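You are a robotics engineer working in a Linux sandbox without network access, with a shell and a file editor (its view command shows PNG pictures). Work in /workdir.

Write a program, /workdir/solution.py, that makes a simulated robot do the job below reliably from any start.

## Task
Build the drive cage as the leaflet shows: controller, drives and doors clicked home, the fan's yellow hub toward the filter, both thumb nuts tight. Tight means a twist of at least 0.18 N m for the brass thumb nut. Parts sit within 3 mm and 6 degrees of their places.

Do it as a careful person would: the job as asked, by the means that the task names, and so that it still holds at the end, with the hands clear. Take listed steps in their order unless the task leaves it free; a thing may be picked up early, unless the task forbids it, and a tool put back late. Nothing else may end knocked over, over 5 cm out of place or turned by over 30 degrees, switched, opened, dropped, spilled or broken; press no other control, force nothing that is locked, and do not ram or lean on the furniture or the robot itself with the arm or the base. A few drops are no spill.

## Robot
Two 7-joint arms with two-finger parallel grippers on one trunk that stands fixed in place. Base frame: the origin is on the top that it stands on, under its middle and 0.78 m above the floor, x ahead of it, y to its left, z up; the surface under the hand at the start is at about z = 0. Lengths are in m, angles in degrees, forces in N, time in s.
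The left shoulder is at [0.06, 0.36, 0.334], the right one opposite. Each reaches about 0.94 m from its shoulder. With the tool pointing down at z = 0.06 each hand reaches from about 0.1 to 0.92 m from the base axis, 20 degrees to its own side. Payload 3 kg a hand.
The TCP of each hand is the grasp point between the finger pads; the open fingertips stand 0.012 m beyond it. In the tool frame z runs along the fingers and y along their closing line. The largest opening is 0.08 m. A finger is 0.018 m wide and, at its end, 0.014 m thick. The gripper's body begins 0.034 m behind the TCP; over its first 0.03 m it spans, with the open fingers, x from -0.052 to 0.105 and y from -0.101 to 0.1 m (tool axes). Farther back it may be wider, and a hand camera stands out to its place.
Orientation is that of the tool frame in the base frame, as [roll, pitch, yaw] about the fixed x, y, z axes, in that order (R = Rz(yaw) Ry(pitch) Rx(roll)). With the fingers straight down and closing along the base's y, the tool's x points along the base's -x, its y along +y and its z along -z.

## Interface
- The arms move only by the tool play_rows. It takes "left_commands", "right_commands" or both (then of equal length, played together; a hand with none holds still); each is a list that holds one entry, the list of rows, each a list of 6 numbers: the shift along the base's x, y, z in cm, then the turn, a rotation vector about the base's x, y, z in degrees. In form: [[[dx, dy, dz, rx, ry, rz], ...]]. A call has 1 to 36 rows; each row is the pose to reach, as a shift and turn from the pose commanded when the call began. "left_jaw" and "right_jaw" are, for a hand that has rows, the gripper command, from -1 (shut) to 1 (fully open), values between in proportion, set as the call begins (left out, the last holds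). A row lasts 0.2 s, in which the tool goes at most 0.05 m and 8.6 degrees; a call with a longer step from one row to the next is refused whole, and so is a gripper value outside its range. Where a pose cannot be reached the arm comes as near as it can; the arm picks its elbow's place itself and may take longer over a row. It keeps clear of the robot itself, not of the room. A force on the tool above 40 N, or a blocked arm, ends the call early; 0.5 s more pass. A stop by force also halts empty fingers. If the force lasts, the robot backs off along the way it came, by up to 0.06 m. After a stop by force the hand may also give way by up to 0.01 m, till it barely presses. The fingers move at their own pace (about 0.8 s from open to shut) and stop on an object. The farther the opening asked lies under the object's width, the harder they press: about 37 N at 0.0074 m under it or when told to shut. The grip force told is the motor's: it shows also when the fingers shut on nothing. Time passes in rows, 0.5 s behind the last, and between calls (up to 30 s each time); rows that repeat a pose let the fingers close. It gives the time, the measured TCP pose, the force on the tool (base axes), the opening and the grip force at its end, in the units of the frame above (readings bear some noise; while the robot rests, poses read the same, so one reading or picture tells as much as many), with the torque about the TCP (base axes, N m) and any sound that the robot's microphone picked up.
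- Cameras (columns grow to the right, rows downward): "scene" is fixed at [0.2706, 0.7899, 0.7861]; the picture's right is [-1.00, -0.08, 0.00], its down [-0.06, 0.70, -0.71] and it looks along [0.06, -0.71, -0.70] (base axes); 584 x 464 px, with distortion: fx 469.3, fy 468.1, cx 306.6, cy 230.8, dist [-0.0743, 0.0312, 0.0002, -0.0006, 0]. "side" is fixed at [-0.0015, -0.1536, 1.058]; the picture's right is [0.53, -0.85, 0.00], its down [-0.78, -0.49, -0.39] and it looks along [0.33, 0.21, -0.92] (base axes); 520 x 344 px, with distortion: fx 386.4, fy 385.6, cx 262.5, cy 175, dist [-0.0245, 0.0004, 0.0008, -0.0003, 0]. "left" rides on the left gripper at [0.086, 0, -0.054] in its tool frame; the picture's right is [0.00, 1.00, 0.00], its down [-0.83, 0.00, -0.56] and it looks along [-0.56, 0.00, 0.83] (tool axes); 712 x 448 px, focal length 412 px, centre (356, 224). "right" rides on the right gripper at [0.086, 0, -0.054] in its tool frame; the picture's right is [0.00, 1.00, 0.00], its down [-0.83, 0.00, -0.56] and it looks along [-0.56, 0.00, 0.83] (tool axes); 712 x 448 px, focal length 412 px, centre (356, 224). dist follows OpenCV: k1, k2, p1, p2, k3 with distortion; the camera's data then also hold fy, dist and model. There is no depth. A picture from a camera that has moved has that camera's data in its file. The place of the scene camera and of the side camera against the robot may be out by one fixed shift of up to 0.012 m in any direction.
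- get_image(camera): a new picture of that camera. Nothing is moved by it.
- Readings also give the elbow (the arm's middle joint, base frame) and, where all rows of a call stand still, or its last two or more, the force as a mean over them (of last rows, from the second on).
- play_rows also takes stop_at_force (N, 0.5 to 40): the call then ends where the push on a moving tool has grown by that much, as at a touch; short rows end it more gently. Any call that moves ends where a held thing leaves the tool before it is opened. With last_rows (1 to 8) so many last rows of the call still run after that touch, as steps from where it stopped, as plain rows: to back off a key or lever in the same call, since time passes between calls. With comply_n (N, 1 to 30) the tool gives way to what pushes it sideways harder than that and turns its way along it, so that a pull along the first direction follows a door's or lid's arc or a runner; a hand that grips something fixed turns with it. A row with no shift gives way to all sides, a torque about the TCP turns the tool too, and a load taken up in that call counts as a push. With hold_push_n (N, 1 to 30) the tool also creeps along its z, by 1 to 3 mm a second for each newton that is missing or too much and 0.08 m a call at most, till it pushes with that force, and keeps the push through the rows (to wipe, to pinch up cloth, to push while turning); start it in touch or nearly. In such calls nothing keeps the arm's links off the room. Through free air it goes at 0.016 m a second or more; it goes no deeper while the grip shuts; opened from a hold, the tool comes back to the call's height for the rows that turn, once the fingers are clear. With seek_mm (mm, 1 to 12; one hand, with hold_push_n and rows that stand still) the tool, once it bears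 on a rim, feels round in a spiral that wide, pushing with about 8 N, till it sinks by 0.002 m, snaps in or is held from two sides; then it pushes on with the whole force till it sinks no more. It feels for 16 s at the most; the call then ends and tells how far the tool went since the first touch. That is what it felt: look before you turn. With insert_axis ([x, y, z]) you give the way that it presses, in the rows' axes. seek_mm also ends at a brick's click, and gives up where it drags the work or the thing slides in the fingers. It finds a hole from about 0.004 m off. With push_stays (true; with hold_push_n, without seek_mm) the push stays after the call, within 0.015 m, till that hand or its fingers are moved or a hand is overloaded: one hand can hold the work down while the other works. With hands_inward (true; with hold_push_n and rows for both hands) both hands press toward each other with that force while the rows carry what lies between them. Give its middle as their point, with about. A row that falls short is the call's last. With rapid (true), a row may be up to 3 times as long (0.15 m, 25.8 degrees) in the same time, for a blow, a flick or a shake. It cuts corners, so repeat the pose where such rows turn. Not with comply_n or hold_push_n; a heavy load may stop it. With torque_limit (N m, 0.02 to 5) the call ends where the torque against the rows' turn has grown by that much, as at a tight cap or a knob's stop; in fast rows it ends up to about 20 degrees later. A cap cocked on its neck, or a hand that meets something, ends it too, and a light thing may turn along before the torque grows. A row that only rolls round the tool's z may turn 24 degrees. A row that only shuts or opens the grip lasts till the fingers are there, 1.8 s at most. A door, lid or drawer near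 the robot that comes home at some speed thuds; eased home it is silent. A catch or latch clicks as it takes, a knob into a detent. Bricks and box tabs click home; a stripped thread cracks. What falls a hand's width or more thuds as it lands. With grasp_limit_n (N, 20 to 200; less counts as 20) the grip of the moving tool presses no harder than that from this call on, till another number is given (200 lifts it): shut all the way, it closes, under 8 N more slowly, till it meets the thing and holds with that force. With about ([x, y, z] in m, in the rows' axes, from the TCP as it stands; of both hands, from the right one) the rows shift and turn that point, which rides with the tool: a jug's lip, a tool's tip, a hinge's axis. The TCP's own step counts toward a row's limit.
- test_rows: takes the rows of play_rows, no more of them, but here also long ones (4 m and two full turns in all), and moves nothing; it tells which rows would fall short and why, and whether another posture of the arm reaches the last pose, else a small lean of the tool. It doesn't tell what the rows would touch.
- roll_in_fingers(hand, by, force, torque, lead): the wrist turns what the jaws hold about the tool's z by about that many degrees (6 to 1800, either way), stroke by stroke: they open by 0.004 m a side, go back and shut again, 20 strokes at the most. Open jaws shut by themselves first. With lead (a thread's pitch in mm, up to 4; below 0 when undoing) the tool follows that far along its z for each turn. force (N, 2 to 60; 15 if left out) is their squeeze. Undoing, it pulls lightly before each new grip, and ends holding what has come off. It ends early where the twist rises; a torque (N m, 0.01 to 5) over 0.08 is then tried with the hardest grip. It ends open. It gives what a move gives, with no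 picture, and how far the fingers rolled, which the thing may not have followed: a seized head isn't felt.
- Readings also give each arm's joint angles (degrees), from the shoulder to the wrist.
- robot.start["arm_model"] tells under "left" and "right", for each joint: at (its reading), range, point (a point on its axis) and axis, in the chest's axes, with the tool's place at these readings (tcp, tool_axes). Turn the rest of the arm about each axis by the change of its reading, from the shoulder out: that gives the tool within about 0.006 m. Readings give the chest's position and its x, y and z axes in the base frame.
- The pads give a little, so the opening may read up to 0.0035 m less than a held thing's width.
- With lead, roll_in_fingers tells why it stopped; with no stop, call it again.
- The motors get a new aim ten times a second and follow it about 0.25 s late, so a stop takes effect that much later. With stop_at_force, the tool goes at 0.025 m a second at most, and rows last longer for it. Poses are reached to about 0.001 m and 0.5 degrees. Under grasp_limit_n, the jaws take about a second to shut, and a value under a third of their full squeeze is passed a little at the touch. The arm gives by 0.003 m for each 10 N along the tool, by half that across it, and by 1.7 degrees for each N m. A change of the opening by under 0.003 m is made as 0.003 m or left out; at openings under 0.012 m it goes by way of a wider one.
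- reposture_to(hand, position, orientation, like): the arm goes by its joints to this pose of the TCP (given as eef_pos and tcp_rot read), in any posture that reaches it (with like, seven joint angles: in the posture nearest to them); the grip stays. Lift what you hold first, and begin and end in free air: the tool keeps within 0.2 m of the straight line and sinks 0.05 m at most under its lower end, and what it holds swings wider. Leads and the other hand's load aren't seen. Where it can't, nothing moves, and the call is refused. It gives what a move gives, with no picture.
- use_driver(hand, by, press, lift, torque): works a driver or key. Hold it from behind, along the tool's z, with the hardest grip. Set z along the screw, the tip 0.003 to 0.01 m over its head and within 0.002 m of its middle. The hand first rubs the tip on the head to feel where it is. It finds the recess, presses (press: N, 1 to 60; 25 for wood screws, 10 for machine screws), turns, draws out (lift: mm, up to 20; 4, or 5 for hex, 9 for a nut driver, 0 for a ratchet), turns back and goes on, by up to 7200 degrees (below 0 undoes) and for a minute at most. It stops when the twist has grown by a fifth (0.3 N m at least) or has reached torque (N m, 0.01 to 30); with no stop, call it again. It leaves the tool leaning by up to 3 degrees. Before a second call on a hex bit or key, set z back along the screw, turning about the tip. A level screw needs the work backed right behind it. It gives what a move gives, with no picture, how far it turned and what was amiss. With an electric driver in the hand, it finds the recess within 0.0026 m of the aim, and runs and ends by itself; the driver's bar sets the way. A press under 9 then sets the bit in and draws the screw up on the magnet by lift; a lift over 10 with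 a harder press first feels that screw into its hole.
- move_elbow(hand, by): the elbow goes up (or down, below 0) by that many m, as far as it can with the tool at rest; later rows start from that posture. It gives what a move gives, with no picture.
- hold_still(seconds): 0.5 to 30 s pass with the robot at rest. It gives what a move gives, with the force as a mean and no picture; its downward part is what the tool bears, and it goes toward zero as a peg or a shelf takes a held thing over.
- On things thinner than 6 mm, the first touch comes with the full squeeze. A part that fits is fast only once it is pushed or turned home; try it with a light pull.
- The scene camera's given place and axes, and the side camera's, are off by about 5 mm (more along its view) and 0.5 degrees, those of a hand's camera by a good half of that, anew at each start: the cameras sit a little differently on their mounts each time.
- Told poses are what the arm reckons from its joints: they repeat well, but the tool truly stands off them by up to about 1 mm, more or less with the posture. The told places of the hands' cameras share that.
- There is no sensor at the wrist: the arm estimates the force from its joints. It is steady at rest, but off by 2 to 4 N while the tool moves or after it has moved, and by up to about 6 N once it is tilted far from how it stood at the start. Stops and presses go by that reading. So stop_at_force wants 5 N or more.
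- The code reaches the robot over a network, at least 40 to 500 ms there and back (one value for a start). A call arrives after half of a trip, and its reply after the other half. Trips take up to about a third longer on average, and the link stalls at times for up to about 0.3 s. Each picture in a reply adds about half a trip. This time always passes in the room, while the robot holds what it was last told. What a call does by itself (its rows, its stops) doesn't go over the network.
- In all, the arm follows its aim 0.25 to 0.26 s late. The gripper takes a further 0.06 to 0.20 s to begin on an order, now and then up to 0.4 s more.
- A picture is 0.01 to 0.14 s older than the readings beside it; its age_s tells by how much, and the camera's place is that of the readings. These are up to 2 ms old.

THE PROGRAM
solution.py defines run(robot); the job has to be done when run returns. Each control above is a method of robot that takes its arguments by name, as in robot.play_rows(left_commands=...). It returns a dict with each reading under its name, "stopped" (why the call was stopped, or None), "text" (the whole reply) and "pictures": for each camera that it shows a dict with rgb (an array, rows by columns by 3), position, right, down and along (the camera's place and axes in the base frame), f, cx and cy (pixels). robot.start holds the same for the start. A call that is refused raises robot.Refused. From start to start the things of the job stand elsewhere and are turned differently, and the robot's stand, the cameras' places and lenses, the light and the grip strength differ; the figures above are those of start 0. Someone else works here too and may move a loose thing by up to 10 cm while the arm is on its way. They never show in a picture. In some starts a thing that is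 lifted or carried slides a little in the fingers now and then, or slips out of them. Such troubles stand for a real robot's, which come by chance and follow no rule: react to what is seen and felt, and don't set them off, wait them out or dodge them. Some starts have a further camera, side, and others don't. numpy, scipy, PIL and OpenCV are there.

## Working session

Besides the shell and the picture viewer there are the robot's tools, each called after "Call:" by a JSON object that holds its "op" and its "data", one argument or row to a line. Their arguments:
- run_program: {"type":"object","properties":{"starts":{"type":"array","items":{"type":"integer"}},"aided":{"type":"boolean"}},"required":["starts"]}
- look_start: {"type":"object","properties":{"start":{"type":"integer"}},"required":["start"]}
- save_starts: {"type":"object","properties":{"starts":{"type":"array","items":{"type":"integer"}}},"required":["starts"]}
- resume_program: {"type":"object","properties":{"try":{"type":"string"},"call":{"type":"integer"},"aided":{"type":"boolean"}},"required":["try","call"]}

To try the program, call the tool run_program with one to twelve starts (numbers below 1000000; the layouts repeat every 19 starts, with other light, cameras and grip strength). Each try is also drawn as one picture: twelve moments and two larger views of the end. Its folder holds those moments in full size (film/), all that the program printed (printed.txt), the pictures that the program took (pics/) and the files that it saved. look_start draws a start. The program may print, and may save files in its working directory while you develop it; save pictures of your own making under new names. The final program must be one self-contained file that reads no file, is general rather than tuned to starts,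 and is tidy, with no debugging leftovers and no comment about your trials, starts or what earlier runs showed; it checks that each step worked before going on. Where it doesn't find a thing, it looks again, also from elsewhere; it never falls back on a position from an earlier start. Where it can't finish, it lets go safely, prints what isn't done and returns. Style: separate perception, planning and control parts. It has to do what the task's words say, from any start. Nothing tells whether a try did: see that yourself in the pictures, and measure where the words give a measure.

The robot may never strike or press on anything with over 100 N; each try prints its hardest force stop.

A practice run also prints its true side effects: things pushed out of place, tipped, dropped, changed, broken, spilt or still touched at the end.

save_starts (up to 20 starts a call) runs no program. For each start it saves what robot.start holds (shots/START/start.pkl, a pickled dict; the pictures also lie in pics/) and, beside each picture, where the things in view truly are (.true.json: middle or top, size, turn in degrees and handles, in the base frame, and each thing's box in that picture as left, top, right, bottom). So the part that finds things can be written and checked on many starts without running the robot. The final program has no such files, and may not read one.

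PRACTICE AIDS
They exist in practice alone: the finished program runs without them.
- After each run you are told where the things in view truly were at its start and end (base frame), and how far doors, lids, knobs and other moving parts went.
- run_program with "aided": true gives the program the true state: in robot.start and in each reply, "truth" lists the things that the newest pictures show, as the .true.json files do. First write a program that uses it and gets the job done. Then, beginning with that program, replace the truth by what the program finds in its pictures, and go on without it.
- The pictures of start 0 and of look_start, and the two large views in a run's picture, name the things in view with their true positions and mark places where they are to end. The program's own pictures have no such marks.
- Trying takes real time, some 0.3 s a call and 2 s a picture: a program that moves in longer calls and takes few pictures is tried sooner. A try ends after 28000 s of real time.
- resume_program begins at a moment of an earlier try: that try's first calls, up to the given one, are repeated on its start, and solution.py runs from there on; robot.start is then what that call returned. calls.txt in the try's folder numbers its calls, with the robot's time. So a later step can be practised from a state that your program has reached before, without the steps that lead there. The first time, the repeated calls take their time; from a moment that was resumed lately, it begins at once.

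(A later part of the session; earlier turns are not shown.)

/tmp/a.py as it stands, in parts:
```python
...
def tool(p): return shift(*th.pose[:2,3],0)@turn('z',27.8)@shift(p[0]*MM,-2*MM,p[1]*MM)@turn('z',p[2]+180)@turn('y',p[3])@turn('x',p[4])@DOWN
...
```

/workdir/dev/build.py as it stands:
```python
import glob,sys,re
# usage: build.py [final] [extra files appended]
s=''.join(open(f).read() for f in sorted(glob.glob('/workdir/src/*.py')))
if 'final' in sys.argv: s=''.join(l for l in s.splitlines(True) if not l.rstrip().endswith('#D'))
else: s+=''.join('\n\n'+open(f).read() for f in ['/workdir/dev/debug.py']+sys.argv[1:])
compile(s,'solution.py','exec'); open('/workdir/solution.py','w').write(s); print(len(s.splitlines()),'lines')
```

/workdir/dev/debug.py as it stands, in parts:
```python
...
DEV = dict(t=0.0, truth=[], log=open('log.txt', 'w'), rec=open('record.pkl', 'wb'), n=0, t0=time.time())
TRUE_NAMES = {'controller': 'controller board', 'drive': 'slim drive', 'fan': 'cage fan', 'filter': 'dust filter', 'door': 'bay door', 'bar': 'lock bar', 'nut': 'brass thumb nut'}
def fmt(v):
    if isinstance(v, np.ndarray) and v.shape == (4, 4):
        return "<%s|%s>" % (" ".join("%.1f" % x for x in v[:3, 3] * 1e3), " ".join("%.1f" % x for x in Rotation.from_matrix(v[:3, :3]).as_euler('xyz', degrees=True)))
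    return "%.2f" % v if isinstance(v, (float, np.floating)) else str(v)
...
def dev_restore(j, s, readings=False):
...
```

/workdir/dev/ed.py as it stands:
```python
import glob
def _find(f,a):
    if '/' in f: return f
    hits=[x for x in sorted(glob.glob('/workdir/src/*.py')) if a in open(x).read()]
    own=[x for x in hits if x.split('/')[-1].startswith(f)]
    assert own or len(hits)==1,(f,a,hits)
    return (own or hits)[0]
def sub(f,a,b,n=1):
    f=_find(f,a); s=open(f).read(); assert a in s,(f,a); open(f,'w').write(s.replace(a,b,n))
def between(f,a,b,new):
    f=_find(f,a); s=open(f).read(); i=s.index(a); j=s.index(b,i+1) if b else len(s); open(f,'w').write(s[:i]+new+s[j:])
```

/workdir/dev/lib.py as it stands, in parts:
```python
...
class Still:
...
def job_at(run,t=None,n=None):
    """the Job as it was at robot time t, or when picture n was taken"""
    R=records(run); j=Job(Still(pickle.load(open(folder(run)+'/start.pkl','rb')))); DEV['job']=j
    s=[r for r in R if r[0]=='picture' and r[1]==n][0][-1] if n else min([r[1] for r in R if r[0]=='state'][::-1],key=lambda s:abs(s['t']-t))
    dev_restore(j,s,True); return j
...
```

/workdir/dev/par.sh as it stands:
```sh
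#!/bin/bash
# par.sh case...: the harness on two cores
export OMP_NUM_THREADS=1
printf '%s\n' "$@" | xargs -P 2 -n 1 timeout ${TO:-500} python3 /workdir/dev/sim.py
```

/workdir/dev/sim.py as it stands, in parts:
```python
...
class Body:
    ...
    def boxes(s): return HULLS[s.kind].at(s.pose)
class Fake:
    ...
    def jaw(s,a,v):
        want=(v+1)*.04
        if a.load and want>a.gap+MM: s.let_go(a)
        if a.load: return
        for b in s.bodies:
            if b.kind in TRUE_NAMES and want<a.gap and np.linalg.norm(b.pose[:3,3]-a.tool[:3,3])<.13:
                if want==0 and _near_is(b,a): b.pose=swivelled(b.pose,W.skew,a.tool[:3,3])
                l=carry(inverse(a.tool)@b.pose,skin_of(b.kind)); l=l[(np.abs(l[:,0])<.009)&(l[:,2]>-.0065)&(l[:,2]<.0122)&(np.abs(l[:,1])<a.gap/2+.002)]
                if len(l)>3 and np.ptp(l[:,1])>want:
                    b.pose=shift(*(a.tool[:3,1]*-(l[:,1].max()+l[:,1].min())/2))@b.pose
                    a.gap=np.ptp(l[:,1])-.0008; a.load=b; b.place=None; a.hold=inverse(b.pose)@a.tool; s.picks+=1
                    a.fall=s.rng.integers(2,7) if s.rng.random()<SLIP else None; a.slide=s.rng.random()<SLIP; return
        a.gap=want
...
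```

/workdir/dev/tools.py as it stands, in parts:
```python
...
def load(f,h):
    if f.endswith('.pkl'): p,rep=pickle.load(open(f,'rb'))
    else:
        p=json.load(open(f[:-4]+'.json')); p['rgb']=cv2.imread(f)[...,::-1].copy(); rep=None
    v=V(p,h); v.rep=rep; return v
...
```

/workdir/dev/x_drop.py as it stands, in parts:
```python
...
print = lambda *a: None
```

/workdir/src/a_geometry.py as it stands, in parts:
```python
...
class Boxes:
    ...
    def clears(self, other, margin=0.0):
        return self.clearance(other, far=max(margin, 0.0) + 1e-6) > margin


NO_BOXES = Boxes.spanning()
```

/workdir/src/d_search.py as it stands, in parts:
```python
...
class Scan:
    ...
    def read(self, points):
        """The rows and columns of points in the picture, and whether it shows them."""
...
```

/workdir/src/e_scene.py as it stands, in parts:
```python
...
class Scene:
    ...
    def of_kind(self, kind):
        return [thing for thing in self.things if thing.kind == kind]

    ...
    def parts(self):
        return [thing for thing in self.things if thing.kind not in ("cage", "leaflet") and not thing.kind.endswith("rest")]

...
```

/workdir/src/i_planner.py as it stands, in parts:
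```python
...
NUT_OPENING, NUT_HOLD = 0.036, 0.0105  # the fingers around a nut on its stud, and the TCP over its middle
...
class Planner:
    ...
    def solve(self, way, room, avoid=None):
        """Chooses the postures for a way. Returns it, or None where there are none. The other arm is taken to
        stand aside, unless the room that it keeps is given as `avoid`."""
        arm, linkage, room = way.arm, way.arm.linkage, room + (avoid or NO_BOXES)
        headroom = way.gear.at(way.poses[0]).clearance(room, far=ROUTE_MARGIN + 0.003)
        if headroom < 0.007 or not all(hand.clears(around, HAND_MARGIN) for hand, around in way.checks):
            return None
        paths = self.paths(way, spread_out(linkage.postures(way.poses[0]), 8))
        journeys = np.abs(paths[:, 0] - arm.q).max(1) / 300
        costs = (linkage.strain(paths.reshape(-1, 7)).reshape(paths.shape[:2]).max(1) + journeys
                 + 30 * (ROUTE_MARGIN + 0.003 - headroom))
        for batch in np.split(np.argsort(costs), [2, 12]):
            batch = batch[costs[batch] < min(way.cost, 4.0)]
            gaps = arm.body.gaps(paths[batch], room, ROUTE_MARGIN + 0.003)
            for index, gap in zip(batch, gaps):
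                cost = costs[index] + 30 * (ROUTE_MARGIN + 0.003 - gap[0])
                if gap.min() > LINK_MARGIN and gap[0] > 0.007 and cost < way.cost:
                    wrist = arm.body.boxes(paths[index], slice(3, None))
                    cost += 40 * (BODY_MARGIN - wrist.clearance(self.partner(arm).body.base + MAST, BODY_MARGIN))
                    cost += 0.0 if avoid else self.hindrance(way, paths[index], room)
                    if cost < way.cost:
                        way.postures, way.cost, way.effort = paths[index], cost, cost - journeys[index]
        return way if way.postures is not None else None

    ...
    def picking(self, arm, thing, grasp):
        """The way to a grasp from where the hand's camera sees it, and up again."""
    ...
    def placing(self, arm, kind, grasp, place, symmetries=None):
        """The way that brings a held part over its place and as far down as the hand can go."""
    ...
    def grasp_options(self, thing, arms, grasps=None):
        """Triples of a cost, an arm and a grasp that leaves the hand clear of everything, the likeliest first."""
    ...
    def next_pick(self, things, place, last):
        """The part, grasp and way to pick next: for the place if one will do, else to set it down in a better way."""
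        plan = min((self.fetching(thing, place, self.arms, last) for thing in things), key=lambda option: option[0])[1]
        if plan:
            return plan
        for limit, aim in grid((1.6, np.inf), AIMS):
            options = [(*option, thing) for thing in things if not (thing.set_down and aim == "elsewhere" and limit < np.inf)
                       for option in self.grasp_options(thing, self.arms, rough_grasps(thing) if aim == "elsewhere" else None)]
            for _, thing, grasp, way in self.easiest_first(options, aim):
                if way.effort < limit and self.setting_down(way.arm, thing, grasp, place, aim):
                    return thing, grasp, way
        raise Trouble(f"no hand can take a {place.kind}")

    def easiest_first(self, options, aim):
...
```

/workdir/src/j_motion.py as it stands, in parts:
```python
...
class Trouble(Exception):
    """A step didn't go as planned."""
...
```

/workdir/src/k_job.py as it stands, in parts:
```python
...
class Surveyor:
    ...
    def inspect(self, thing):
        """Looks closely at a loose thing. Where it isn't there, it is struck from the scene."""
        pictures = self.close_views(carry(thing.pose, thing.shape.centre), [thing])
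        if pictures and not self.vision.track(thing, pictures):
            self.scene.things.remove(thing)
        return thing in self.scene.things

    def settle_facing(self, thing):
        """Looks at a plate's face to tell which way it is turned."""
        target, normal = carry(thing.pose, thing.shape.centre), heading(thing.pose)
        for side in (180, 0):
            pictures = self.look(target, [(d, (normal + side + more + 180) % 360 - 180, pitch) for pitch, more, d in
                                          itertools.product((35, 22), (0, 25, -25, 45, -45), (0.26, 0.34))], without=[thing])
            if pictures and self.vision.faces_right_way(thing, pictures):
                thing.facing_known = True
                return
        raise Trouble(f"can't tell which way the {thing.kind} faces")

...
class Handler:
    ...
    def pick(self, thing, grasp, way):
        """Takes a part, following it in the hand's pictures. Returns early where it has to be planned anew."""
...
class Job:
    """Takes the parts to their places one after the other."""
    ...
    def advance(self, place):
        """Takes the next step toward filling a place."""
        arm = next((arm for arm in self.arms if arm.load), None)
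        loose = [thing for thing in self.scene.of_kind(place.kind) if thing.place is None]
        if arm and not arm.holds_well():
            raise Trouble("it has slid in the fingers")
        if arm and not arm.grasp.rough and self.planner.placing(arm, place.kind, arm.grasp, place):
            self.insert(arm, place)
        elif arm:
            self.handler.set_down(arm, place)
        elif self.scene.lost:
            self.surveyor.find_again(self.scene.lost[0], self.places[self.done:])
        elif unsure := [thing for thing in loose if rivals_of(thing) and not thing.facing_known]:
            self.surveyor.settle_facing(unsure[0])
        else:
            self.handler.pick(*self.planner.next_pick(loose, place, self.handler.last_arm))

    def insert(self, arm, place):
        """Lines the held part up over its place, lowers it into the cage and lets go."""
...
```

```bash
cd /workdir && grep -v "pic" /tmp/sim_3_0.log | grep -A12 -m1 "fill nut" | cut -c1-150; grep -v pic /tmp/sim_3_0.log | tail -12 | cut -c1-150; head -20 /tmp/sim_9_0.log | cut -c1-150; sed -n 160,185p dev/sim.py | cut -c1-220; sed -n 8,14p dev/sim.py | cut -c1-250;  cat dev/mkstates.py | cut -c1-200
```

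```text
[640 29] === fill nut -100.00
[644 30]  swing right 0.00
[650 30]  grip 24.96 25.60 [0. 0. 0.]
[656 30]  swing left 0.00
[657 30]  swing right 0.00
[660 30]  swing left 0.00
[660 30]  observer <311.5 250.1 325.3|-180.0 20.7 90.0>
[660 30]  held 0.90 99 <0.0 0.0 0.0|-0.0 0.0 -0.0>
[663 30]  held 0.90 99 <-0.0 0.0 -0.0|0.0 0.0 0.0>
[663 30]  miss 0.00 <-0.0 -0.0 -0.0|-0.0 -0.0 -0.0>
[666 30]  lowered 5.00 5.00 [0. 0. 0.]
[702 30]  roll  None <311.9 79.8 160.8|180.0 -0.0 -120.0>
[707 31]  swing left 0.00
[7687 35]  roll  None <311.8 79.8 161.5|180.0 -0.0 -135.0>
[7747 35]  roll the twist at the wrist rose to the torque asked for None <311.8 79.8 160.3|180.0 -0.0 -135.0>
[7819 35]  roll  None <311.8 79.8 164.0|180.0 -0.0 -135.0>
[7879 35]  roll  None <311.8 79.8 161.5|180.0 -0.0 -135.0>
[7939 35]  roll the twist at the wrist rose to the torque asked for None <311.8 79.8 160.3|180.0 -0.0 -135.0>
[8010 35]  roll  None <311.8 79.8 164.0|180.0 -0.0 -135.0>
[8070 35]  roll  None <311.8 79.8 161.5|180.0 -0.0 -135.0>
[8130 35]  roll the twist at the wrist rose to the torque asked for None <311.8 79.8 160.3|180.0 -0.0 -135.0>
[8202 35]  roll  None <311.8 79.8 164.0|180.0 -0.0 -135.0>
[8262 35]  roll  None <311.8 79.8 161.5|180.0 -0.0 -135.0>
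[8322 35]  roll the twist at the wrist rose to the torque asked for None <311.8 79.8 160.3|180.0 -0.0 -135.0>
[8331 35] TROUBLE it doesn't go home
[0 0] === fill controller -72.80
[4 0]  swing right 0.00
[8 0]  swing left 0.00
[8 3] TROUBLE no hand can take a controller
[8 3] === fill controller -72.80
[10 5] TROUBLE no hand can take a controller
[10 5] === fill controller -72.80
[12 8] TROUBLE no hand can take a controller
[12 8] === fill controller -72.80
[14 10] TROUBLE no hand can take a controller
[14 10] === fill controller -72.80
[17 13] TROUBLE no hand can take a controller
[17 13] === fill controller -72.80
[19 15] TROUBLE no hand can take a controller
[19 15] === fill controller -72.80
[21 17] TROUBLE no hand can take a controller
[21 17] === fill controller -72.80
[23 20] TROUBLE no hand can take a controller
[23 20] === fill controller -72.80
[25 22] TROUBLE no hand can take a controller
if os.path.exists('/workdir/dev/sim_more.py'): exec(open('/workdir/dev/sim_more.py').read())
def log_reply(c,r): DEV['t']=r['t']
def simulate(k,seed=0,prepare=None):
    global W
    start,state=pickle.load(open('/workdir/dev/states/%d.pkl'%k,'rb')); W=Fake(start,state,seed*100+k); W.pics=0; W.target=None; j=W.job=Job(W); dev_restore(j,state,True); j.done=0
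    for a in j.arms: a.read(W.reply()); a.aim=a.tool
    DEV.update(job=j,t=W.t,t0=time.time(),log=open('/tmp/sim_%d_%d.log'%(k,seed),'w'))
    for pl in j.places[:int(os.environ.get('FROM',0))]:
        t=[t for t in j.scene.things if t.kind==pl.kind and t.place is None][0]; b=_near(t,.001); t.pose=j.scene.cage.pose@pl.pose; b.pose=t.pose.copy(); t.place=b.place=pl; j.done+=1
    if prepare: prepare(j)
    t0=time.process_time(); out='OK'; troubles=[]
    global print
    print=lambda *a,**k:(troubles.append(' '.join(map(str,a))) if 'file' not in k else __builtins__.print(*a,**k))
    try: j.build()
    except Trouble as t: out='FAILED at %d: %s'%(j.done,t)
    except Exception: out=traceback.format_exc()[-700:]
    else: j.finish()
    del print
    if out=='OK' and not all(b.place and b.rise<1e-6 for b in W.bodies if b.kind in TRUE_NAMES): out='WRONG'
    import collections
    print('%d:%d'%(k,seed),out,'| cpu %.0f robot %.0f calls %d pics %d picks %d drops %d'%(time.process_time()-t0,W.t,W.calls,W.pics,W.picks,W.drops),dict(collections.Counter(troubles)),flush=True)
    for n in W.notes[:int(os.environ.get('V',4))]: print('     ',n[:170])
    return j
if __name__=='__main__' and sys.argv[0].endswith('sim.py'):
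    for a in sys.argv[1:]: simulate(*map(int,a.split(':')))
class Fake:
    class Refused(Exception): pass
    def __init__(s,start,state,seed):
        s.start=start; s.t=state['t']; s.rng=np.random.default_rng(seed); s.arms={h:Arm(h,start) for h in HANDS}; s.notes=[]
        for a,d in zip(s.arms.values(),state['arms']): a.q,a.gap=np.array(d['q']),d['gap']; a.aim=a.tool=d['tool']; s.step(a,a.tool) if setattr(a,'load',None) is None else 0; a.fall=None
        s.bodies=[Body(k,p) for k,p,*_ in state['things']]; s.cage=s.bodies[0]; s.extent=state['extent']; s.calls=0; s.drops=0; s.picks=0
        cy=s.cage.pose[1,3]; s.table=((-.05,.80),(cy-.605,cy+.48))
exec(open('/workdir/dev/lib.py').read())
DEV['log']=open('/dev/null','w')
def save(k,run,j):
    DEV['job']=j; st=pickle.load(open(folder(run)+'/start.pkl','rb'))
    st['pictures']={h:{a:b for a,b in d.items() if a!='rgb'} for h,d in st['pictures'].items()}
    pickle.dump((st,dev_state()),open('/workdir/dev/states/%d.pkl'%k,'wb')); print(k,[t.kind[:2] for t in j.scene.things],flush=True)
for k in map(int,sys.argv[1:]):
    run={1:'023_start1'}.get(k) or os.path.basename([d for d in sorted(glob.glob('/workdir/runs/02[456]_start%d'%k))][-1])
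    if run[:3] in('025','026'):
        j=job_at(run,t=1e9)
        n=open(folder(run)+'/log.txt').read().split('extent')[0].count('    pic '); ps=[picture(run,i+1,j.vision.greys) for i in range(n)]
        keep=[t for t in j.scene.things if t.kind not in('leaflet','cage')]; j.scene.things=[j.scene.cage]
        e=j.scene.extent; j.scene.extent=Scene().extent; j.vision.discover(j.vision.scans(ps),'leaflet',1); j.scene.extent=e; j.scene.things+=keep
    else:
        j,ps=survey_state(run); j.scene.extent=Scene().extent; j.scene.things=[j.scene.cage]; j.vision.discover(j.vision.scans(ps[:8]),'leaflet',1)
        j.scene.extent=table_extent(j.vision.scans(ps[:8]),j.scene.cage.pose[:2,3],j.scene.extent); sc=j.vision.scans(ps); need=[p.kind for p in j.places]
        for kind in SEARCH_ORDER: j.vision.discover(sc,kind,need.count(kind))
        for t in j.scene.parts(): j.vision.polish(t,ps)
        j.vision.find_rests(ps); j.scene.surveyed=True; del sc
    if k==6:
        c=j.scene.of_kind('controller')[0]; c.pose=rivals_of(c)[0]
    for t in j.scene.parts():
        for stance,base in itertools.product(STANCES[t.kind],(0,.008,.015)):
            level=t.pose@inverse(stance.pose)
            if level[2,2]>np.cos(np.radians(6)) and abs(t.pose[2,3]-stance.pose[2,3]-base)<.0035:
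                t.pose=stance.placed(*t.pose[:2,3],base,heading(level)); break
        else: print('   odd',t.kind,fmt(t.pose))
    save(k,run,j); _R.clear()
```

```bash
cd /workdir && python3 - <<'EOF'
s=open('/workdir/dev/sim.py').read()
s=s.replace("        for b in s.bodies:\n            if b.kind in TRUE_NAMES and want<a.gap","        for b in s.bodies:\n            if b.kind=='nut' and b.place and want<.02 and np.linalg.norm(b.pose[:3,3]-a.tool[:3,3])<.015 and abs(a.gap-NUT_OPENING)<.001: a.gap=.0245; return\n            if b.kind in TRUE_NAMES and want<a.gap",1)
open('/workdir/dev/sim.py','w').write(s)
import pickle,glob,numpy as np
for k in range(19):
    f='/workdir/dev/states/%d.pkl'%k; st,s=pickle.load(open(f,'rb'))
    for t in s['things']:
        want={'controller':.063,'drive':.058,'filter':.072,'fan':.043}.get(t[0])
        if want and abs(t[1][2,3]-want)>.0005: print(k,t[0],t[1][2,3], t[1][2,2]); t[1][2,3]=want
    pickle.dump((st,s),open(f,'wb'))
EOF
OMP_NUM_THREADS=1 timeout 560 dev/par.sh 3 9 2>&1 | tail -12 | cut -c1-200
```

```text
0 drive 0.053812482721792454 0.9998132654970371
7 controller 0.058989805425485445 0.9998813431719931
17 controller 0.07 1.0
9:0 FAILED at 0: the controller doesn't go into its place | cpu 25 robot 28 calls 22 pics 1 picks 0 drops 0 {'controller: no hand can take a controller': 10}
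3:0 OK | cpu 50 robot 1060 calls 439 pics 135 picks 21 drops 0 {}
      COLLISION rows right hand nut -3.44 <311.8 79.8 160.3|180.0 -0.0 -135.0>
```

```bash
cd /workdir && cat > /tmp/t1.py <<'EOF'
exec(open('/workdir/dev/lib.py').read())
start,state=pickle.load(open('/workdir/dev/states/9.pkl','rb')); j=Job(Still(start)); DEV['job']=j; dev_restore(j,state,True); P=j.planner
for t in j.scene.things:
    if t.kind in('controller','drive','filter','drive rest'): print(t.kind,fmt(t.pose))
th=j.scene.of_kind('controller')[0]
op=P.grasp_options(th,j.arms); print(len(op))
for c,a,g in op[:10]: print('%.2f'%c,a.hand,fmt(g.hold),bool(P.placing(a,'controller',g,j.places[0])),bool(P.picking(a,th,g)))
j=job_at('032_start9',t=100)
for t in j.scene.things:
    if t.kind in('controller','drive','filter','drive rest'): print(t.kind,fmt(t.pose))
EOF
OMP_NUM_THREADS=1 python3 /tmp/t1.py
```

```text
controller <354.5 372.0 63.0|0.0 0.0 -97.2>
filter <360.8 409.1 72.0|0.0 0.0 -98.2>
drive <339.0 250.3 58.0|0.0 0.0 -99.5>
drive <352.1 346.4 58.0|0.0 0.0 -98.8>
drive <347.3 316.3 58.0|0.0 0.0 -98.8>
drive <342.6 286.3 58.0|0.0 0.0 -98.5>
drive rest <349.6 332.1 -1.2|0.0 0.0 -98.3>
8
1.08 left <-8.0 0.0 46.0|180.0 0.0 180.0> False True
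1.08 left <-8.0 0.0 46.0|180.0 0.0 0.0> False False
1.31 left <-13.0 0.0 46.0|180.0 0.0 180.0> False True
1.31 left <-13.0 0.0 46.0|180.0 0.0 0.0> False True
2.19 right <-8.0 0.0 46.0|180.0 0.0 180.0> True False
2.19 right <-8.0 0.0 46.0|180.0 0.0 0.0> True False
2.43 right <-13.0 0.0 46.0|180.0 0.0 180.0> True False
2.43 right <-13.0 0.0 46.0|180.0 0.0 0.0> True False
controller <356.0 372.5 63.0|-0.0 0.0 -98.0>
filter <361.1 409.2 71.9|0.1 0.1 -98.7>
drive <338.2 253.3 58.0|0.2 -0.9 -100.7>
drive <351.6 344.1 57.9|0.1 0.0 -98.5>
drive <347.1 314.3 58.0|0.1 0.1 -98.4>
drive <342.6 284.5 58.0|-0.0 0.0 -98.3>
drive rest <349.6 332.2 -1.3|-0.0 0.0 -98.3>
```

```bash
cd /workdir && cat > /tmp/e1.py <<'EOF'
exec(open('/workdir/dev/ed.py').read())
sub('i_','''        raise Trouble(f"no hand can take a {place.kind}")
''','''        return None
''')
sub('i_','''        """The part, grasp and way to pick next: for the place if one will do, else to set it down in a better way."""''',
'''        """The part, grasp and way to pick next: for the place if one will do, else to set it down in a better way.
        None if no hand can take any of the things."""''')
sub('k_','''        else:
            self.handler.pick(*self.planner.next_pick(loose, place, self.handler.last_arm))
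''','''        elif plan := self.planner.next_pick(loose, place, self.handler.last_arm):
            self.handler.pick(*plan)
        else:
            self.surveyor.inspect_around(loose)
            raise Trouble("no hand can take it as it lies")
''')
sub('k_','''    def settle_facing(''','''    def inspect_around(self, things):
        """Looks closely at some things and at the loose parts next to them."""
        room = sum((thing.boxes() for thing in things), NO_BOXES)
        for thing in self.scene.parts():
            if thing.place is None and not thing.boxes().clears(room, 0.04) and not self.inspect(thing):
                self.scene.lost.append(thing)

    def settle_facing(''')
EOF
python3 /tmp/e1.py; python3 - <<'EOF'
import pickle,numpy as np,sys
sys.argv=['x']
exec(open('/workdir/dev/lib.py').read())
f='/workdir/dev/states/9.pkl'; st,s=pickle.load(open(f,'rb')); j=job_at('032_start9',t=100)
new=[]
for t in s['things']:
    if t[0] in('controller','drive','filter'):
        o=min(j.scene.of_kind(t[0]),key=lambda o:np.linalg.norm(o.pose[:3,3]-t[1][:3,3])); t[1][:]=o.pose
pickle.dump((st,s),open(f,'wb'))
EOF
sed -n 25,36p dev/sim.py | cut -c1-240; python3 dev/build.py dev/x_drop.py
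```

```text
    def check(s,a,what):
        o=[x for x in s.arms.values() if x is not a][0]
        hand=(PALM.grown(-3)+finger_boxes(a.gap)).at(a.tool); links=a.body.boxes(a.q,slice(1,None)).grown(-8); load=a.load.boxes() if a.load else NO_BOXES
        things=[(b.kind,b.boxes()) for b in s.bodies if b is not a.load]+[('mast',MAST),('bases',a.body.base+o.body.base),('other',o.body.boxes(o.q).grown(-8)+(PALM+finger_boxes(o.gap)).at(o.tool)),
            ('table',Boxes.spanning((pm(2000),pm(2000),(-200,-1)))),('wall',Boxes.spanning((pm(2000),(s.table[1][0]/MM-600,s.table[1][0]/MM-150),pm(2000))))]
        allb=sum((b for _,b in things),NO_BOXES)
        for name,mine in (('hand',hand),('links',links),('load',load)):
            if mine.clearance(allb)<-1.2*MM:
                for k,b in things:
                    c=mine.clearance(b)
                    if c<-1.2*MM and not(name=='load' and (k=='cage' and a.load.pose[2,3]>.06 and tilt_of(a.load.pose)<5 or k.endswith('rest') and tilt_of(a.load.pose)<5)) and (name,k) not in s.seen and not(name=='hand' and a.gap<.001 and k
                        s.seen.add((name,k)); s.note('COLLISION',what,a.hand,name,k,c/MM,a.tool)
2729 lines
```

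Call:
{"op": "run_program", "data": {
  "starts": [11,12,13,14,15],
  "aided": true
}}

```text
start 11: the program crashed; ended at 2 s after 2 calls; force stops 0; side effects: none; picture: runs/035_start11/film.png
truly, at the start (base frame, m): cage fan middle [0.144, -0.193, 0.043], turned -122.0 degrees; dust filter middle [0.227, 0.45, 0.072], turned -55.0 degrees; lock bar middle [0.4, -0.148, 0.019], turned -87.0 degrees; slim drive middle [0.316, 0.322, 0.058], turned -55.0 degrees; slim drive middle [0.299, 0.346, 0.058], turned -55.0 degrees; slim drive middle [0.282, 0.371, 0.058], turned -55.0 degrees; slim drive middle [0.265, 0.395, 0.058], turned -55.0 degrees; bay door middle [0.452, 0.162, 0.011], turned 92.0 degrees; bay door middle [0.508, -0.27, 0.011], turned -28.0 degrees; bay door middle [0.107, -0.095, 0.011], turned 14.0 degrees; bay door middle [0.546, -0.038, 0.011], turned 22.0 degrees; brass thumb nut middle [0.477, -0.028, 0.007], turned 27.0 degrees; brass thumb nut middle [0.272, -0.323, 0.007], turned -36.0 degrees; controller board middle [0.248, 0.42, 0.063], turned -55.0 degrees; drive cage leaflet middle [0.665, 0.265, 0.133], turned -80.0 degrees; lock bar rest middle [0.38, -0.149, 0.008], turned -87.0 degrees
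truly, at the end (base frame, m): cage fan middle [0.144, -0.193, 0.043], turned -122.0 degrees; dust filter middle [0.227, 0.45, 0.072], turned -55.0 degrees; lock bar middle [0.4, -0.148, 0.019], turned -87.0 degrees; slim drive middle [0.316, 0.322, 0.058], turned -55.0 degrees; slim drive middle [0.299, 0.346, 0.058], turned -55.0 degrees; slim drive middle [0.282, 0.371, 0.058], turned -55.0 degrees; slim drive middle [0.265, 0.395, 0.058], turned -55.0 degrees; bay door middle [0.452, 0.162, 0.011], turned 92.0 degrees; bay door middle [0.508, -0.27, 0.011], turned -28.0 degrees; bay door middle [0.107, -0.095, 0.011], turned 14.0 degrees; bay door middle [0.546, -0.038, 0.011], turned 22.0 degrees; brass thumb nut middle [0.477, -0.028, 0.007], turned 27.0 degrees; brass thumb nut middle [0.272, -0.323, 0.007], turned -36.0 degrees; controller board middle [0.248, 0.42, 0.063], turned -55.0 degrees; lock bar rest middle [0.38, -0.149, 0.008], turned -87.0 degrees; drive rest middle [0.272, 0.386, 0.014], turned -55.0 degrees
Traceback (most recent call last):
  File "solution.py", line 2687, in run
    try: real_run(robot)
         ~~~~~~~~^^^^^^^
  File "solution.py", line 2718, in real_run
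    if not job.scene.surveyed: job.surveyor.survey([place.kind for place in job.places])
                               ~~~~~~~~~~~~~~~~~~~^^^^^^^^^^^^^^^^^^^^^^^^^^^^^^^^^^^^^^
  File "solution.py", line 2185, in survey
    own = [picture for x, y, pitch in SURVEY for picture in self.look(
                                                            ~~~~~~~~~^
  File "solution.py", line 2178, in look
    return [self.snap(arm)]
            ~~~~~~~~~^^^^^
  File "solution.py", line 2168, in snap
    picture = self.motion.snap(arm)
  File "solution.py", line 2001, in snap
    log_picture(reply, picture)  #D
    ~~~~~~~~~~~^^^^^^^^^^^^^^^^
  File "solution.py", line 2661, in log_picture
    picture.n = DEV['n']; log('    pic', DEV['n'], picture.hand)
                          ~~~^^^^^^^^^^^^^^^^^^^^^^^^^^^^^^^^^^^
  File "solution.py", line 2625, in log
    print("[%.0f %.0f]" % (DEV['t'], time.time() - DEV['t0']), *map(fmt, a), file=DEV['log'], flush=True)
    ~~~~~^^^^^^^^^^^^^^^^^^^^^^^^^^^^^^^^^^^^^^^^^^^^^^^^^^^^^^^^^^^^^^^^^^^^^^^^^^^^^^^^^^^^^^^^^^^^^^^^
TypeError: <lambda>() got an unexpected keyword argument 'file'

During handling of the above exception, another exception occurred:

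Traceback (most recent call last):
  File "solution.py", line 2689, in run
    except Exception: log(traceback.format_exc()); print(traceback.format_exc()[-900:])
                      ~~~^^^^^^^^^^^^^^^^^^^^^^^^
  File "solution.py", line 2625, in log
    print("[%.0f %.0f]" % (DEV['t'], time.time() - DEV['t0']), *map(fmt, a), file=DEV['log'], flush=True)
    ~~~~~^^^^^^^^^^^^^^^^^^^^^^^^^^^^^^^^^^^^^^^^^^^^^^^^^^^^^^^^^^^^^^^^^^^^^^^^^^^^^^^^^^^^^^^^^^^^^^^^
TypeError: <lambda>() got an unexpected keyword argument 'file'

start 12: the program crashed; ended at 2 s after 1 calls; force stops 0; side effects: none; picture: runs/035_start12/film.png
truly, at the start (base frame, m): cage fan middle [0.265, -0.228, 0.043], turned -90.0 degrees; dust filter middle [0.354, 0.468, 0.072], turned -125.0 degrees; lock bar middle [0.41, -0.155, 0.019], turned -90.0 degrees; slim drive middle [0.265, 0.339, 0.058], turned -125.0 degrees; slim drive middle [0.282, 0.364, 0.058], turned -125.0 degrees; slim drive middle [0.299, 0.389, 0.058], turned -125.0 degrees; slim drive middle [0.316, 0.413, 0.058], turned -125.0 degrees; bay door middle [0.387, 0.074, 0.011], turned 14.0 degrees; bay door middle [0.307, -0.061, 0.02], turned 14.0 degrees; bay door middle [0.178, -0.143, 0.011], turned -10.0 degrees; bay door middle [0.463, -0.121, 0.011], turned -9.0 degrees; brass thumb nut middle [0.526, -0.205, 0.007], turned 146.0 degrees; brass thumb nut middle [0.368, -0.332, 0.007], turned -1.0 degrees; controller board middle [0.333, 0.437, 0.063], turned -125.0 degrees; drive cage leaflet middle [0.616, 0.115, 0.133], turned -90.0 degrees; lock bar rest middle [0.39, -0.155, 0.008], turned -90.0 degrees
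truly, at the end (base frame, m): cage fan middle [0.265, -0.228, 0.043], turned -90.0 degrees; dust filter middle [0.354, 0.468, 0.072], turned -125.0 degrees; lock bar middle [0.41, -0.155, 0.019], turned -90.0 degrees; slim drive middle [0.265, 0.339, 0.058], turned -125.0 degrees; slim drive middle [0.282, 0.364, 0.058], turned -125.0 degrees; slim drive middle [0.299, 0.389, 0.058], turned -125.0 degrees; slim drive middle [0.316, 0.413, 0.058], turned -125.0 degrees; bay door middle [0.387, 0.074, 0.011], turned 14.0 degrees; bay door middle [0.307, -0.061, 0.02], turned 14.0 degrees; bay door middle [0.178, -0.143, 0.011], turned -10.0 degrees; bay door middle [0.463, -0.121, 0.011], turned -9.0 degrees; brass thumb nut middle [0.526, -0.205, 0.007], turned 146.0 degrees; brass thumb nut middle [0.368, -0.332, 0.007], turned -1.0 degrees; controller board middle [0.333, 0.437, 0.063], turned -125.0 degrees; drive rest middle [0.309, 0.403, 0.014], turned -125.0 degrees; lock bar rest middle [0.39, -0.155, 0.008], turned -90.0 degrees
on.py", line 2687, in run
    try: real_run(robot)
         ~~~~~~~~^^^^^^^
  File "solution.py", line 2718, in real_run
    if not job.scene.surveyed: job.surveyor.survey([place.kind for place in job.places])
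                               ~~~~~~~~~~~~~~~~~~~^^^^^^^^^^^^^^^^^^^^^^^^^^^^^^^^^^^^^^
  File "solution.py", line 2185, in survey
    own = [picture for x, y, pitch in SURVEY for picture in self.look(
                                                            ~~~~~~~~~^
        (x, y * arm.side, 0), [(d, yaw, pitch) for yaw, d in grid((0, 20, -20), (0.5, 0.55))], [arm])]
        ^^^^^^^^^^^^^^^^^^^^^^^^^^^^^^^^^^^^^^^^^^^^^^^^^^^^^^^^^^^^^^^^^^^^^^^^^^^^^^^^^^^^^^^^^^^^^
  File "solution.py", line 2177, in look
    if not arm.load and self.motion.reach_any(ways):
                        ~~~~~~~~~~~~~~~~~~~~~^^^^^^
  File "solution.py", line 2119, in reach_any
    self.reach(way, may_disturb)
    ~~~~~~~~~~^^^^^^^^^^^^^^^^^^
  File "solution.py", line 2104, in reach
    elif self.swing(arm, route[0], way.poses[0] if len(route) == 1 else arm.linkage.state(route[0])[0][0]):
         ~~~~~~~~~~^^^^^^^^^^^^^^^^^^^^^^^^^^^^^^^^^^^^^^^^^^^^^^^^^^^^^^^^^^^^^^^^^^^^^^^^^^^^^^^^^^^^^^^
  File "solution.py", line 2071, in swing
    log(" swing", arm.hand, np.abs(arm.q - posture).max())  #D
    ~~~^^^^^^^^^^^^^^^^^^^^^^^^^^^^^^^^^^^^^^^^^^^^^^^^^^^
  File "solution.py", line 2625, in log
    print("[%.0f %.0f]" % (DEV['t'], time.time() - DEV['t0']), *map(fmt, a), file=DEV['log'], flush=True)
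    ~~~~~^^^^^^^^^^^^^^^^^^^^^^^^^^^^^^^^^^^^^^^^^^^^^^^^^^^^^^^^^^^^^^^^^^^^^^^^^^^^^^^^^^^^^^^^^^^^^^^^
TypeError: <lambda>() got an unexpected keyword argument 'file'

During handling of the above exception, another exception occurred:

Traceback (most recent call last):
  File "solution.py", line 2689, in run
    except Exception: log(traceback.format_exc()); print(traceback.format_exc()[-900:])
                      ~~~^^^^^^^^^^^^^^^^^^^^^^^^
  File "solution.py", line 2625, in log
    print("[%.0f %.0f]" % (DEV['t'], time.time() - DEV['t0']), *map(fmt, a), file=DEV['log'], flush=True)
    ~~~~~^^^^^^^^^^^^^^^^^^^^^^^^^^^^^^^^^^^^^^^^^^^^^^^^^^^^^^^^^^^^^^^^^^^^^^^^^^^^^^^^^^^^^^^^^^^^^^^^
TypeError: <lambda>() got an unexpected keyword argument 'file'

start 13: the program crashed; ended at 2 s after 2 calls; force stops 0; side effects: none; picture: runs/035_start13/film.png
truly, at the start (base frame, m): cage fan middle [0.193, -0.249, 0.043], turned -121.0 degrees; dust filter middle [0.333, 0.495, 0.072], turned -64.0 degrees; lock bar middle [0.469, -0.106, 0.019], turned -86.0 degrees; slim drive middle [0.402, 0.355, 0.058], turned -64.0 degrees; slim drive middle [0.389, 0.382, 0.058], turned -64.0 degrees; slim drive middle [0.375, 0.409, 0.058], turned -64.0 degrees; slim drive middle [0.362, 0.436, 0.058], turned -64.0 degrees; bay door middle [0.394, -0.265, 0.011], turned 159.0 degrees; bay door middle [0.428, 0.099, 0.011], turned -152.0 degrees; bay door middle [0.229, -0.005, 0.011], turned -54.0 degrees; bay door middle [0.331, -0.039, 0.013], turned -105.0 degrees; brass thumb nut middle [0.571, 0.013, 0.007], turned 13.0 degrees; brass thumb nut middle [0.558, -0.089, 0.007], turned 36.0 degrees; controller board middle [0.349, 0.463, 0.063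], turned -64.0 degrees; drive cage leaflet middle [0.724, 0.079, 0.133], turned -90.0 degrees; lock bar rest middle [0.449, -0.108, 0.008], turned -86.0 degrees
truly, at the end (base frame, m): cage fan middle [0.193, -0.249, 0.043], turned -121.0 degrees; dust filter middle [0.333, 0.495, 0.072], turned -64.0 degrees; lock bar middle [0.469, -0.106, 0.019], turned -86.0 degrees; slim drive middle [0.402, 0.355, 0.058], turned -64.0 degrees; slim drive middle [0.389, 0.382, 0.058], turned -64.0 degrees; slim drive middle [0.375, 0.409, 0.058], turned -64.0 degrees; slim drive middle [0.362, 0.436, 0.058], turned -64.0 degrees; bay door middle [0.394, -0.265, 0.011], turned 159.0 degrees; bay door middle [0.428, 0.099, 0.011], turned -152.0 degrees; bay door middle [0.229, -0.005, 0.011], turned -54.0 degrees; bay door middle [0.331, -0.039, 0.013], turned -105.0 degrees; brass thumb nut middle [0.571, 0.013, 0.007], turned 13.0 degrees; brass thumb nut middle [0.558, -0.089, 0.007], turned 36.0 degrees; controller board middle [0.349, 0.463, 0.063], turned -64.0 degrees; drive cage leaflet middle [0.724, 0.079, 0.133], turned -90.0 degrees; lock bar rest middle [0.449, -0.108, 0.008], turned -86.0 degrees
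Traceback (most recent call last):
  File "solution.py", line 2687, in run
    try: real_run(robot)
         ~~~~~~~~^^^^^^^
  File "solution.py", line 2718, in real_run
    if not job.scene.surveyed: job.surveyor.survey([place.kind for place in job.places])
                               ~~~~~~~~~~~~~~~~~~~^^^^^^^^^^^^^^^^^^^^^^^^^^^^^^^^^^^^^^
  File "solution.py", line 2185, in survey
    own = [picture for x, y, pitch in SURVEY for picture in self.look(
                                                            ~~~~~~~~~^
  File "solution.py", line 2178, in look
    return [self.snap(arm)]
            ~~~~~~~~~^^^^^
  File "solution.py", line 2168, in snap
    picture = self.motion.snap(arm)
  File "solution.py", line 2001, in snap
    log_picture(reply, picture)  #D
    ~~~~~~~~~~~^^^^^^^^^^^^^^^^
  File "solution.py", line 2661, in log_picture
    picture.n = DEV['n']; log('    pic', DEV['n'], picture.hand)
                          ~~~^^^^^^^^^^^^^^^^^^^^^^^^^^^^^^^^^^^
  File "solution.py", line 2625, in log
    print("[%.0f %.0f]" % (DEV['t'], time.time() - DEV['t0']), *map(fmt, a), file=DEV['log'], flush=True)
    ~~~~~^^^^^^^^^^^^^^^^^^^^^^^^^^^^^^^^^^^^^^^^^^^^^^^^^^^^^^^^^^^^^^^^^^^^^^^^^^^^^^^^^^^^^^^^^^^^^^^^
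TypeError: <lambda>() got an unexpected keyword argument 'file'

During handling of the above exception, another exception occurred:

Traceback (most recent call last):
  File "solution.py", line 2689, in run
    except Exception: log(traceback.format_exc()); print(traceback.format_exc()[-900:])
                      ~~~^^^^^^^^^^^^^^^^^^^^^^^^
  File "solution.py", line 2625, in log
    print("[%.0f %.0f]" % (DEV['t'], time.time() - DEV['t0']), *map(fmt, a), file=DEV['log'], flush=True)
    ~~~~~^^^^^^^^^^^^^^^^^^^^^^^^^^^^^^^^^^^^^^^^^^^^^^^^^^^^^^^^^^^^^^^^^^^^^^^^^^^^^^^^^^^^^^^^^^^^^^^^
TypeError: <lambda>() got an unexpected keyword argument 'file'

start 14: the program crashed; ended at 2 s after 1 calls; force stops 0; side effects: none; picture: runs/035_start14/film.png
truly, at the start (base frame, m): cage fan middle [0.176, -0.206, 0.043], turned -91.0 degrees; dust filter middle [0.261, 0.373, 0.072], turned -80.0 degrees; lock bar middle [0.349, -0.289, 0.019], turned -75.0 degrees; slim drive middle [0.288, 0.219, 0.058], turned -80.0 degrees; slim drive middle [0.283, 0.249, 0.058], turned -80.0 degrees; slim drive middle [0.277, 0.278, 0.058], turned -80.0 degrees; slim drive middle [0.272, 0.308, 0.058], turned -80.0 degrees; bay door middle [0.511, -0.247, 0.011], turned -126.0 degrees; bay door middle [0.046, -0.157, 0.011], turned -74.0 degrees; bay door middle [0.484, -0.159, 0.011], turned 96.0 degrees; bay door middle [0.467, 0.017, 0.011], turned -170.0 degrees; brass thumb nut middle [0.39, 0.001, 0.007], turned 21.0 degrees; brass thumb nut middle [0.467, -0.107, 0.007], turned 157.0 degrees; controller board middle [0.267, 0.337, 0.063], turned -80.0 degrees; drive cage leaflet middle [0.639, 0.115, 0.133], turned -94.0 degrees; lock bar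 rest middle [0.329, -0.294, 0.008], turned -75.0 degrees
truly, at the end (base frame, m): cage fan middle [0.176, -0.206, 0.043], turned -91.0 degrees; dust filter middle [0.261, 0.373, 0.072], turned -80.0 degrees; lock bar middle [0.349, -0.289, 0.019], turned -75.0 degrees; slim drive middle [0.288, 0.219, 0.058], turned -80.0 degrees; slim drive middle [0.283, 0.249, 0.058], turned -80.0 degrees; slim drive middle [0.277, 0.278, 0.058], turned -80.0 degrees; slim drive middle [0.272, 0.308, 0.058], turned -80.0 degrees; bay door middle [0.511, -0.247, 0.011], turned -126.0 degrees; bay door middle [0.046, -0.157, 0.011], turned -74.0 degrees; bay door middle [0.484, -0.159, 0.011], turned 96.0 degrees; bay door middle [0.467, 0.017, 0.011], turned -170.0 degrees; brass thumb nut middle [0.39, 0.001, 0.007], turned 21.0 degrees; brass thumb nut middle [0.467, -0.107, 0.007], turned 157.0 degrees; controller board middle [0.267, 0.337, 0.063], turned -80.0 degrees; lock bar rest middle [0.329, -0.294, 0.008], turned -75.0 degrees; drive cage leaflet middle [0.639, 0.115, 0.133], turned -94.0 degrees
on.py", line 2687, in run
    try: real_run(robot)
         ~~~~~~~~^^^^^^^
  File "solution.py", line 2718, in real_run
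    if not job.scene.surveyed: job.surveyor.survey([place.kind for place in job.places])
                               ~~~~~~~~~~~~~~~~~~~^^^^^^^^^^^^^^^^^^^^^^^^^^^^^^^^^^^^^^
  File "solution.py", line 2185, in survey
    own = [picture for x, y, pitch in SURVEY for picture in self.look(
                                                            ~~~~~~~~~^
        (x, y * arm.side, 0), [(d, yaw, pitch) for yaw, d in grid((0, 20, -20), (0.5, 0.55))], [arm])]
        ^^^^^^^^^^^^^^^^^^^^^^^^^^^^^^^^^^^^^^^^^^^^^^^^^^^^^^^^^^^^^^^^^^^^^^^^^^^^^^^^^^^^^^^^^^^^^
  File "solution.py", line 2177, in look
    if not arm.load and self.motion.reach_any(ways):
                        ~~~~~~~~~~~~~~~~~~~~~^^^^^^
  File "solution.py", line 2119, in reach_any
    self.reach(way, may_disturb)
    ~~~~~~~~~~^^^^^^^^^^^^^^^^^^
  File "solution.py", line 2104, in reach
    elif self.swing(arm, route[0], way.poses[0] if len(route) == 1 else arm.linkage.state(route[0])[0][0]):
         ~~~~~~~~~~^^^^^^^^^^^^^^^^^^^^^^^^^^^^^^^^^^^^^^^^^^^^^^^^^^^^^^^^^^^^^^^^^^^^^^^^^^^^^^^^^^^^^^^
  File "solution.py", line 2071, in swing
    log(" swing", arm.hand, np.abs(arm.q - posture).max())  #D
    ~~~^^^^^^^^^^^^^^^^^^^^^^^^^^^^^^^^^^^^^^^^^^^^^^^^^^^
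  File "solution.py", line 2625, in log
    print("[%.0f %.0f]" % (DEV['t'], time.time() - DEV['t0']), *map(fmt, a), file=DEV['log'], flush=True)
    ~~~~~^^^^^^^^^^^^^^^^^^^^^^^^^^^^^^^^^^^^^^^^^^^^^^^^^^^^^^^^^^^^^^^^^^^^^^^^^^^^^^^^^^^^^^^^^^^^^^^^
TypeError: <lambda>() got an unexpected keyword argument 'file'

During handling of the above exception, another exception occurred:

Traceback (most recent call last):
  File "solution.py", line 2689, in run
    except Exception: log(traceback.format_exc()); print(traceback.format_exc()[-900:])
                      ~~~^^^^^^^^^^^^^^^^^^^^^^^^
  File "solution.py", line 2625, in log
    print("[%.0f %.0f]" % (DEV['t'], time.time() - DEV['t0']), *map(fmt, a), file=DEV['log'], flush=True)
    ~~~~~^^^^^^^^^^^^^^^^^^^^^^^^^^^^^^^^^^^^^^^^^^^^^^^^^^^^^^^^^^^^^^^^^^^^^^^^^^^^^^^^^^^^^^^^^^^^^^^^
TypeError: <lambda>() got an unexpected keyword argument 'file'

start 15: the program crashed; ended at 2 s after 2 calls; force stops 0; side effects: none; picture: runs/035_start15/film.png
truly, at the start (base frame, m): cage fan middle [0.319, -0.315, 0.043], turned -89.0 degrees; dust filter middle [0.296, 0.427, 0.072], turned -115.0 degrees; lock bar middle [0.46, -0.205, 0.019], turned -90.0 degrees; slim drive middle [0.23, 0.285, 0.058], turned -115.0 degrees; slim drive middle [0.242, 0.312, 0.058], turned -115.0 degrees; slim drive middle [0.255, 0.34, 0.058], turned -115.0 degrees; slim drive middle [0.268, 0.367, 0.058], turned -115.0 degrees; bay door middle [0.541, 0.037, 0.011], turned -66.0 degrees; bay door middle [0.512, -0.022, 0.011], turned -88.0 degrees; bay door middle [0.229, -0.16, 0.011], turned 17.0 degrees; bay door middle [0.203, 0.117, 0.011], turned -7.0 degrees; brass thumb nut middle [0.541, -0.093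, 0.007], turned 81.0 degrees; brass thumb nut middle [0.537, -0.223, 0.007], turned -149.0 degrees; controller board middle [0.28, 0.393, 0.063], turned -115.0 degrees; drive cage frame middle [0.34, 0.08, 0.083], turned -90.0 degrees; drive cage leaflet middle [0.711, 0.159, 0.133], turned -89.0 degrees
truly, at the end (base frame, m): cage fan middle [0.319, -0.315, 0.043], turned -89.0 degrees; dust filter middle [0.296, 0.427, 0.072], turned -115.0 degrees; lock bar middle [0.46, -0.205, 0.019], turned -90.0 degrees; slim drive middle [0.23, 0.285, 0.058], turned -115.0 degrees; slim drive middle [0.242, 0.312, 0.058], turned -115.0 degrees; slim drive middle [0.255, 0.34, 0.058], turned -115.0 degrees; slim drive middle [0.268, 0.367, 0.058], turned -115.0 degrees; bay door middle [0.541, 0.037, 0.011], turned -66.0 degrees; bay door middle [0.512, -0.022, 0.011], turned -88.0 degrees; bay door middle [0.229, -0.16, 0.011], turned 17.0 degrees; bay door middle [0.203, 0.117, 0.011], turned -7.0 degrees; brass thumb nut middle [0.541, -0.093, 0.007], turned 81.0 degrees; brass thumb nut middle [0.537, -0.223, 0.007], turned -149.0 degrees; controller board middle [0.28, 0.393, 0.063], turned -115.0 degrees; lock bar rest middle [0.44, -0.205, 0.008], turned -90.0 degrees; drive cage leaflet middle [0.711, 0.159, 0.133], turned -89.0 degrees
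Traceback (most recent call last):
  File "solution.py", line 2687, in run
    try: real_run(robot)
         ~~~~~~~~^^^^^^^
  File "solution.py", line 2718, in real_run
    if not job.scene.surveyed: job.surveyor.survey([place.kind for place in job.places])
                               ~~~~~~~~~~~~~~~~~~~^^^^^^^^^^^^^^^^^^^^^^^^^^^^^^^^^^^^^^
  File "solution.py", line 2185, in survey
    own = [picture for x, y, pitch in SURVEY for picture in self.look(
                                                            ~~~~~~~~~^
  File "solution.py", line 2178, in look
    return [self.snap(arm)]
            ~~~~~~~~~^^^^^
  File "solution.py", line 2168, in snap
    picture = self.motion.snap(arm)
  File "solution.py", line 2001, in snap
    log_picture(reply, picture)  #D
    ~~~~~~~~~~~^^^^^^^^^^^^^^^^
  File "solution.py", line 2661, in log_picture
    picture.n = DEV['n']; log('    pic', DEV['n'], picture.hand)
                          ~~~^^^^^^^^^^^^^^^^^^^^^^^^^^^^^^^^^^^
  File "solution.py", line 2625, in log
    print("[%.0f %.0f]" % (DEV['t'], time.time() - DEV['t0']), *map(fmt, a), file=DEV['log'], flush=True)
    ~~~~~^^^^^^^^^^^^^^^^^^^^^^^^^^^^^^^^^^^^^^^^^^^^^^^^^^^^^^^^^^^^^^^^^^^^^^^^^^^^^^^^^^^^^^^^^^^^^^^^
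TypeError: <lambda>() got an unexpected keyword argument 'file'

During handling of the above exception, another exception occurred:

Traceback (most recent call last):
  File "solution.py", line 2689, in run
    except Exception: log(traceback.format_exc()); print(traceback.format_exc()[-900:])
                      ~~~^^^^^^^^^^^^^^^^^^^^^^^^
  File "solution.py", line 2625, in log
    print("[%.0f %.0f]" % (DEV['t'], time.time() - DEV['t0']), *map(fmt, a), file=DEV['log'], flush=True)
    ~~~~~^^^^^^^^^^^^^^^^^^^^^^^^^^^^^^^^^^^^^^^^^^^^^^^^^^^^^^^^^^^^^^^^^^^^^^^^^^^^^^^^^^^^^^^^^^^^^^^^
TypeError: <lambda>() got an unexpected keyword argument 'file'
```

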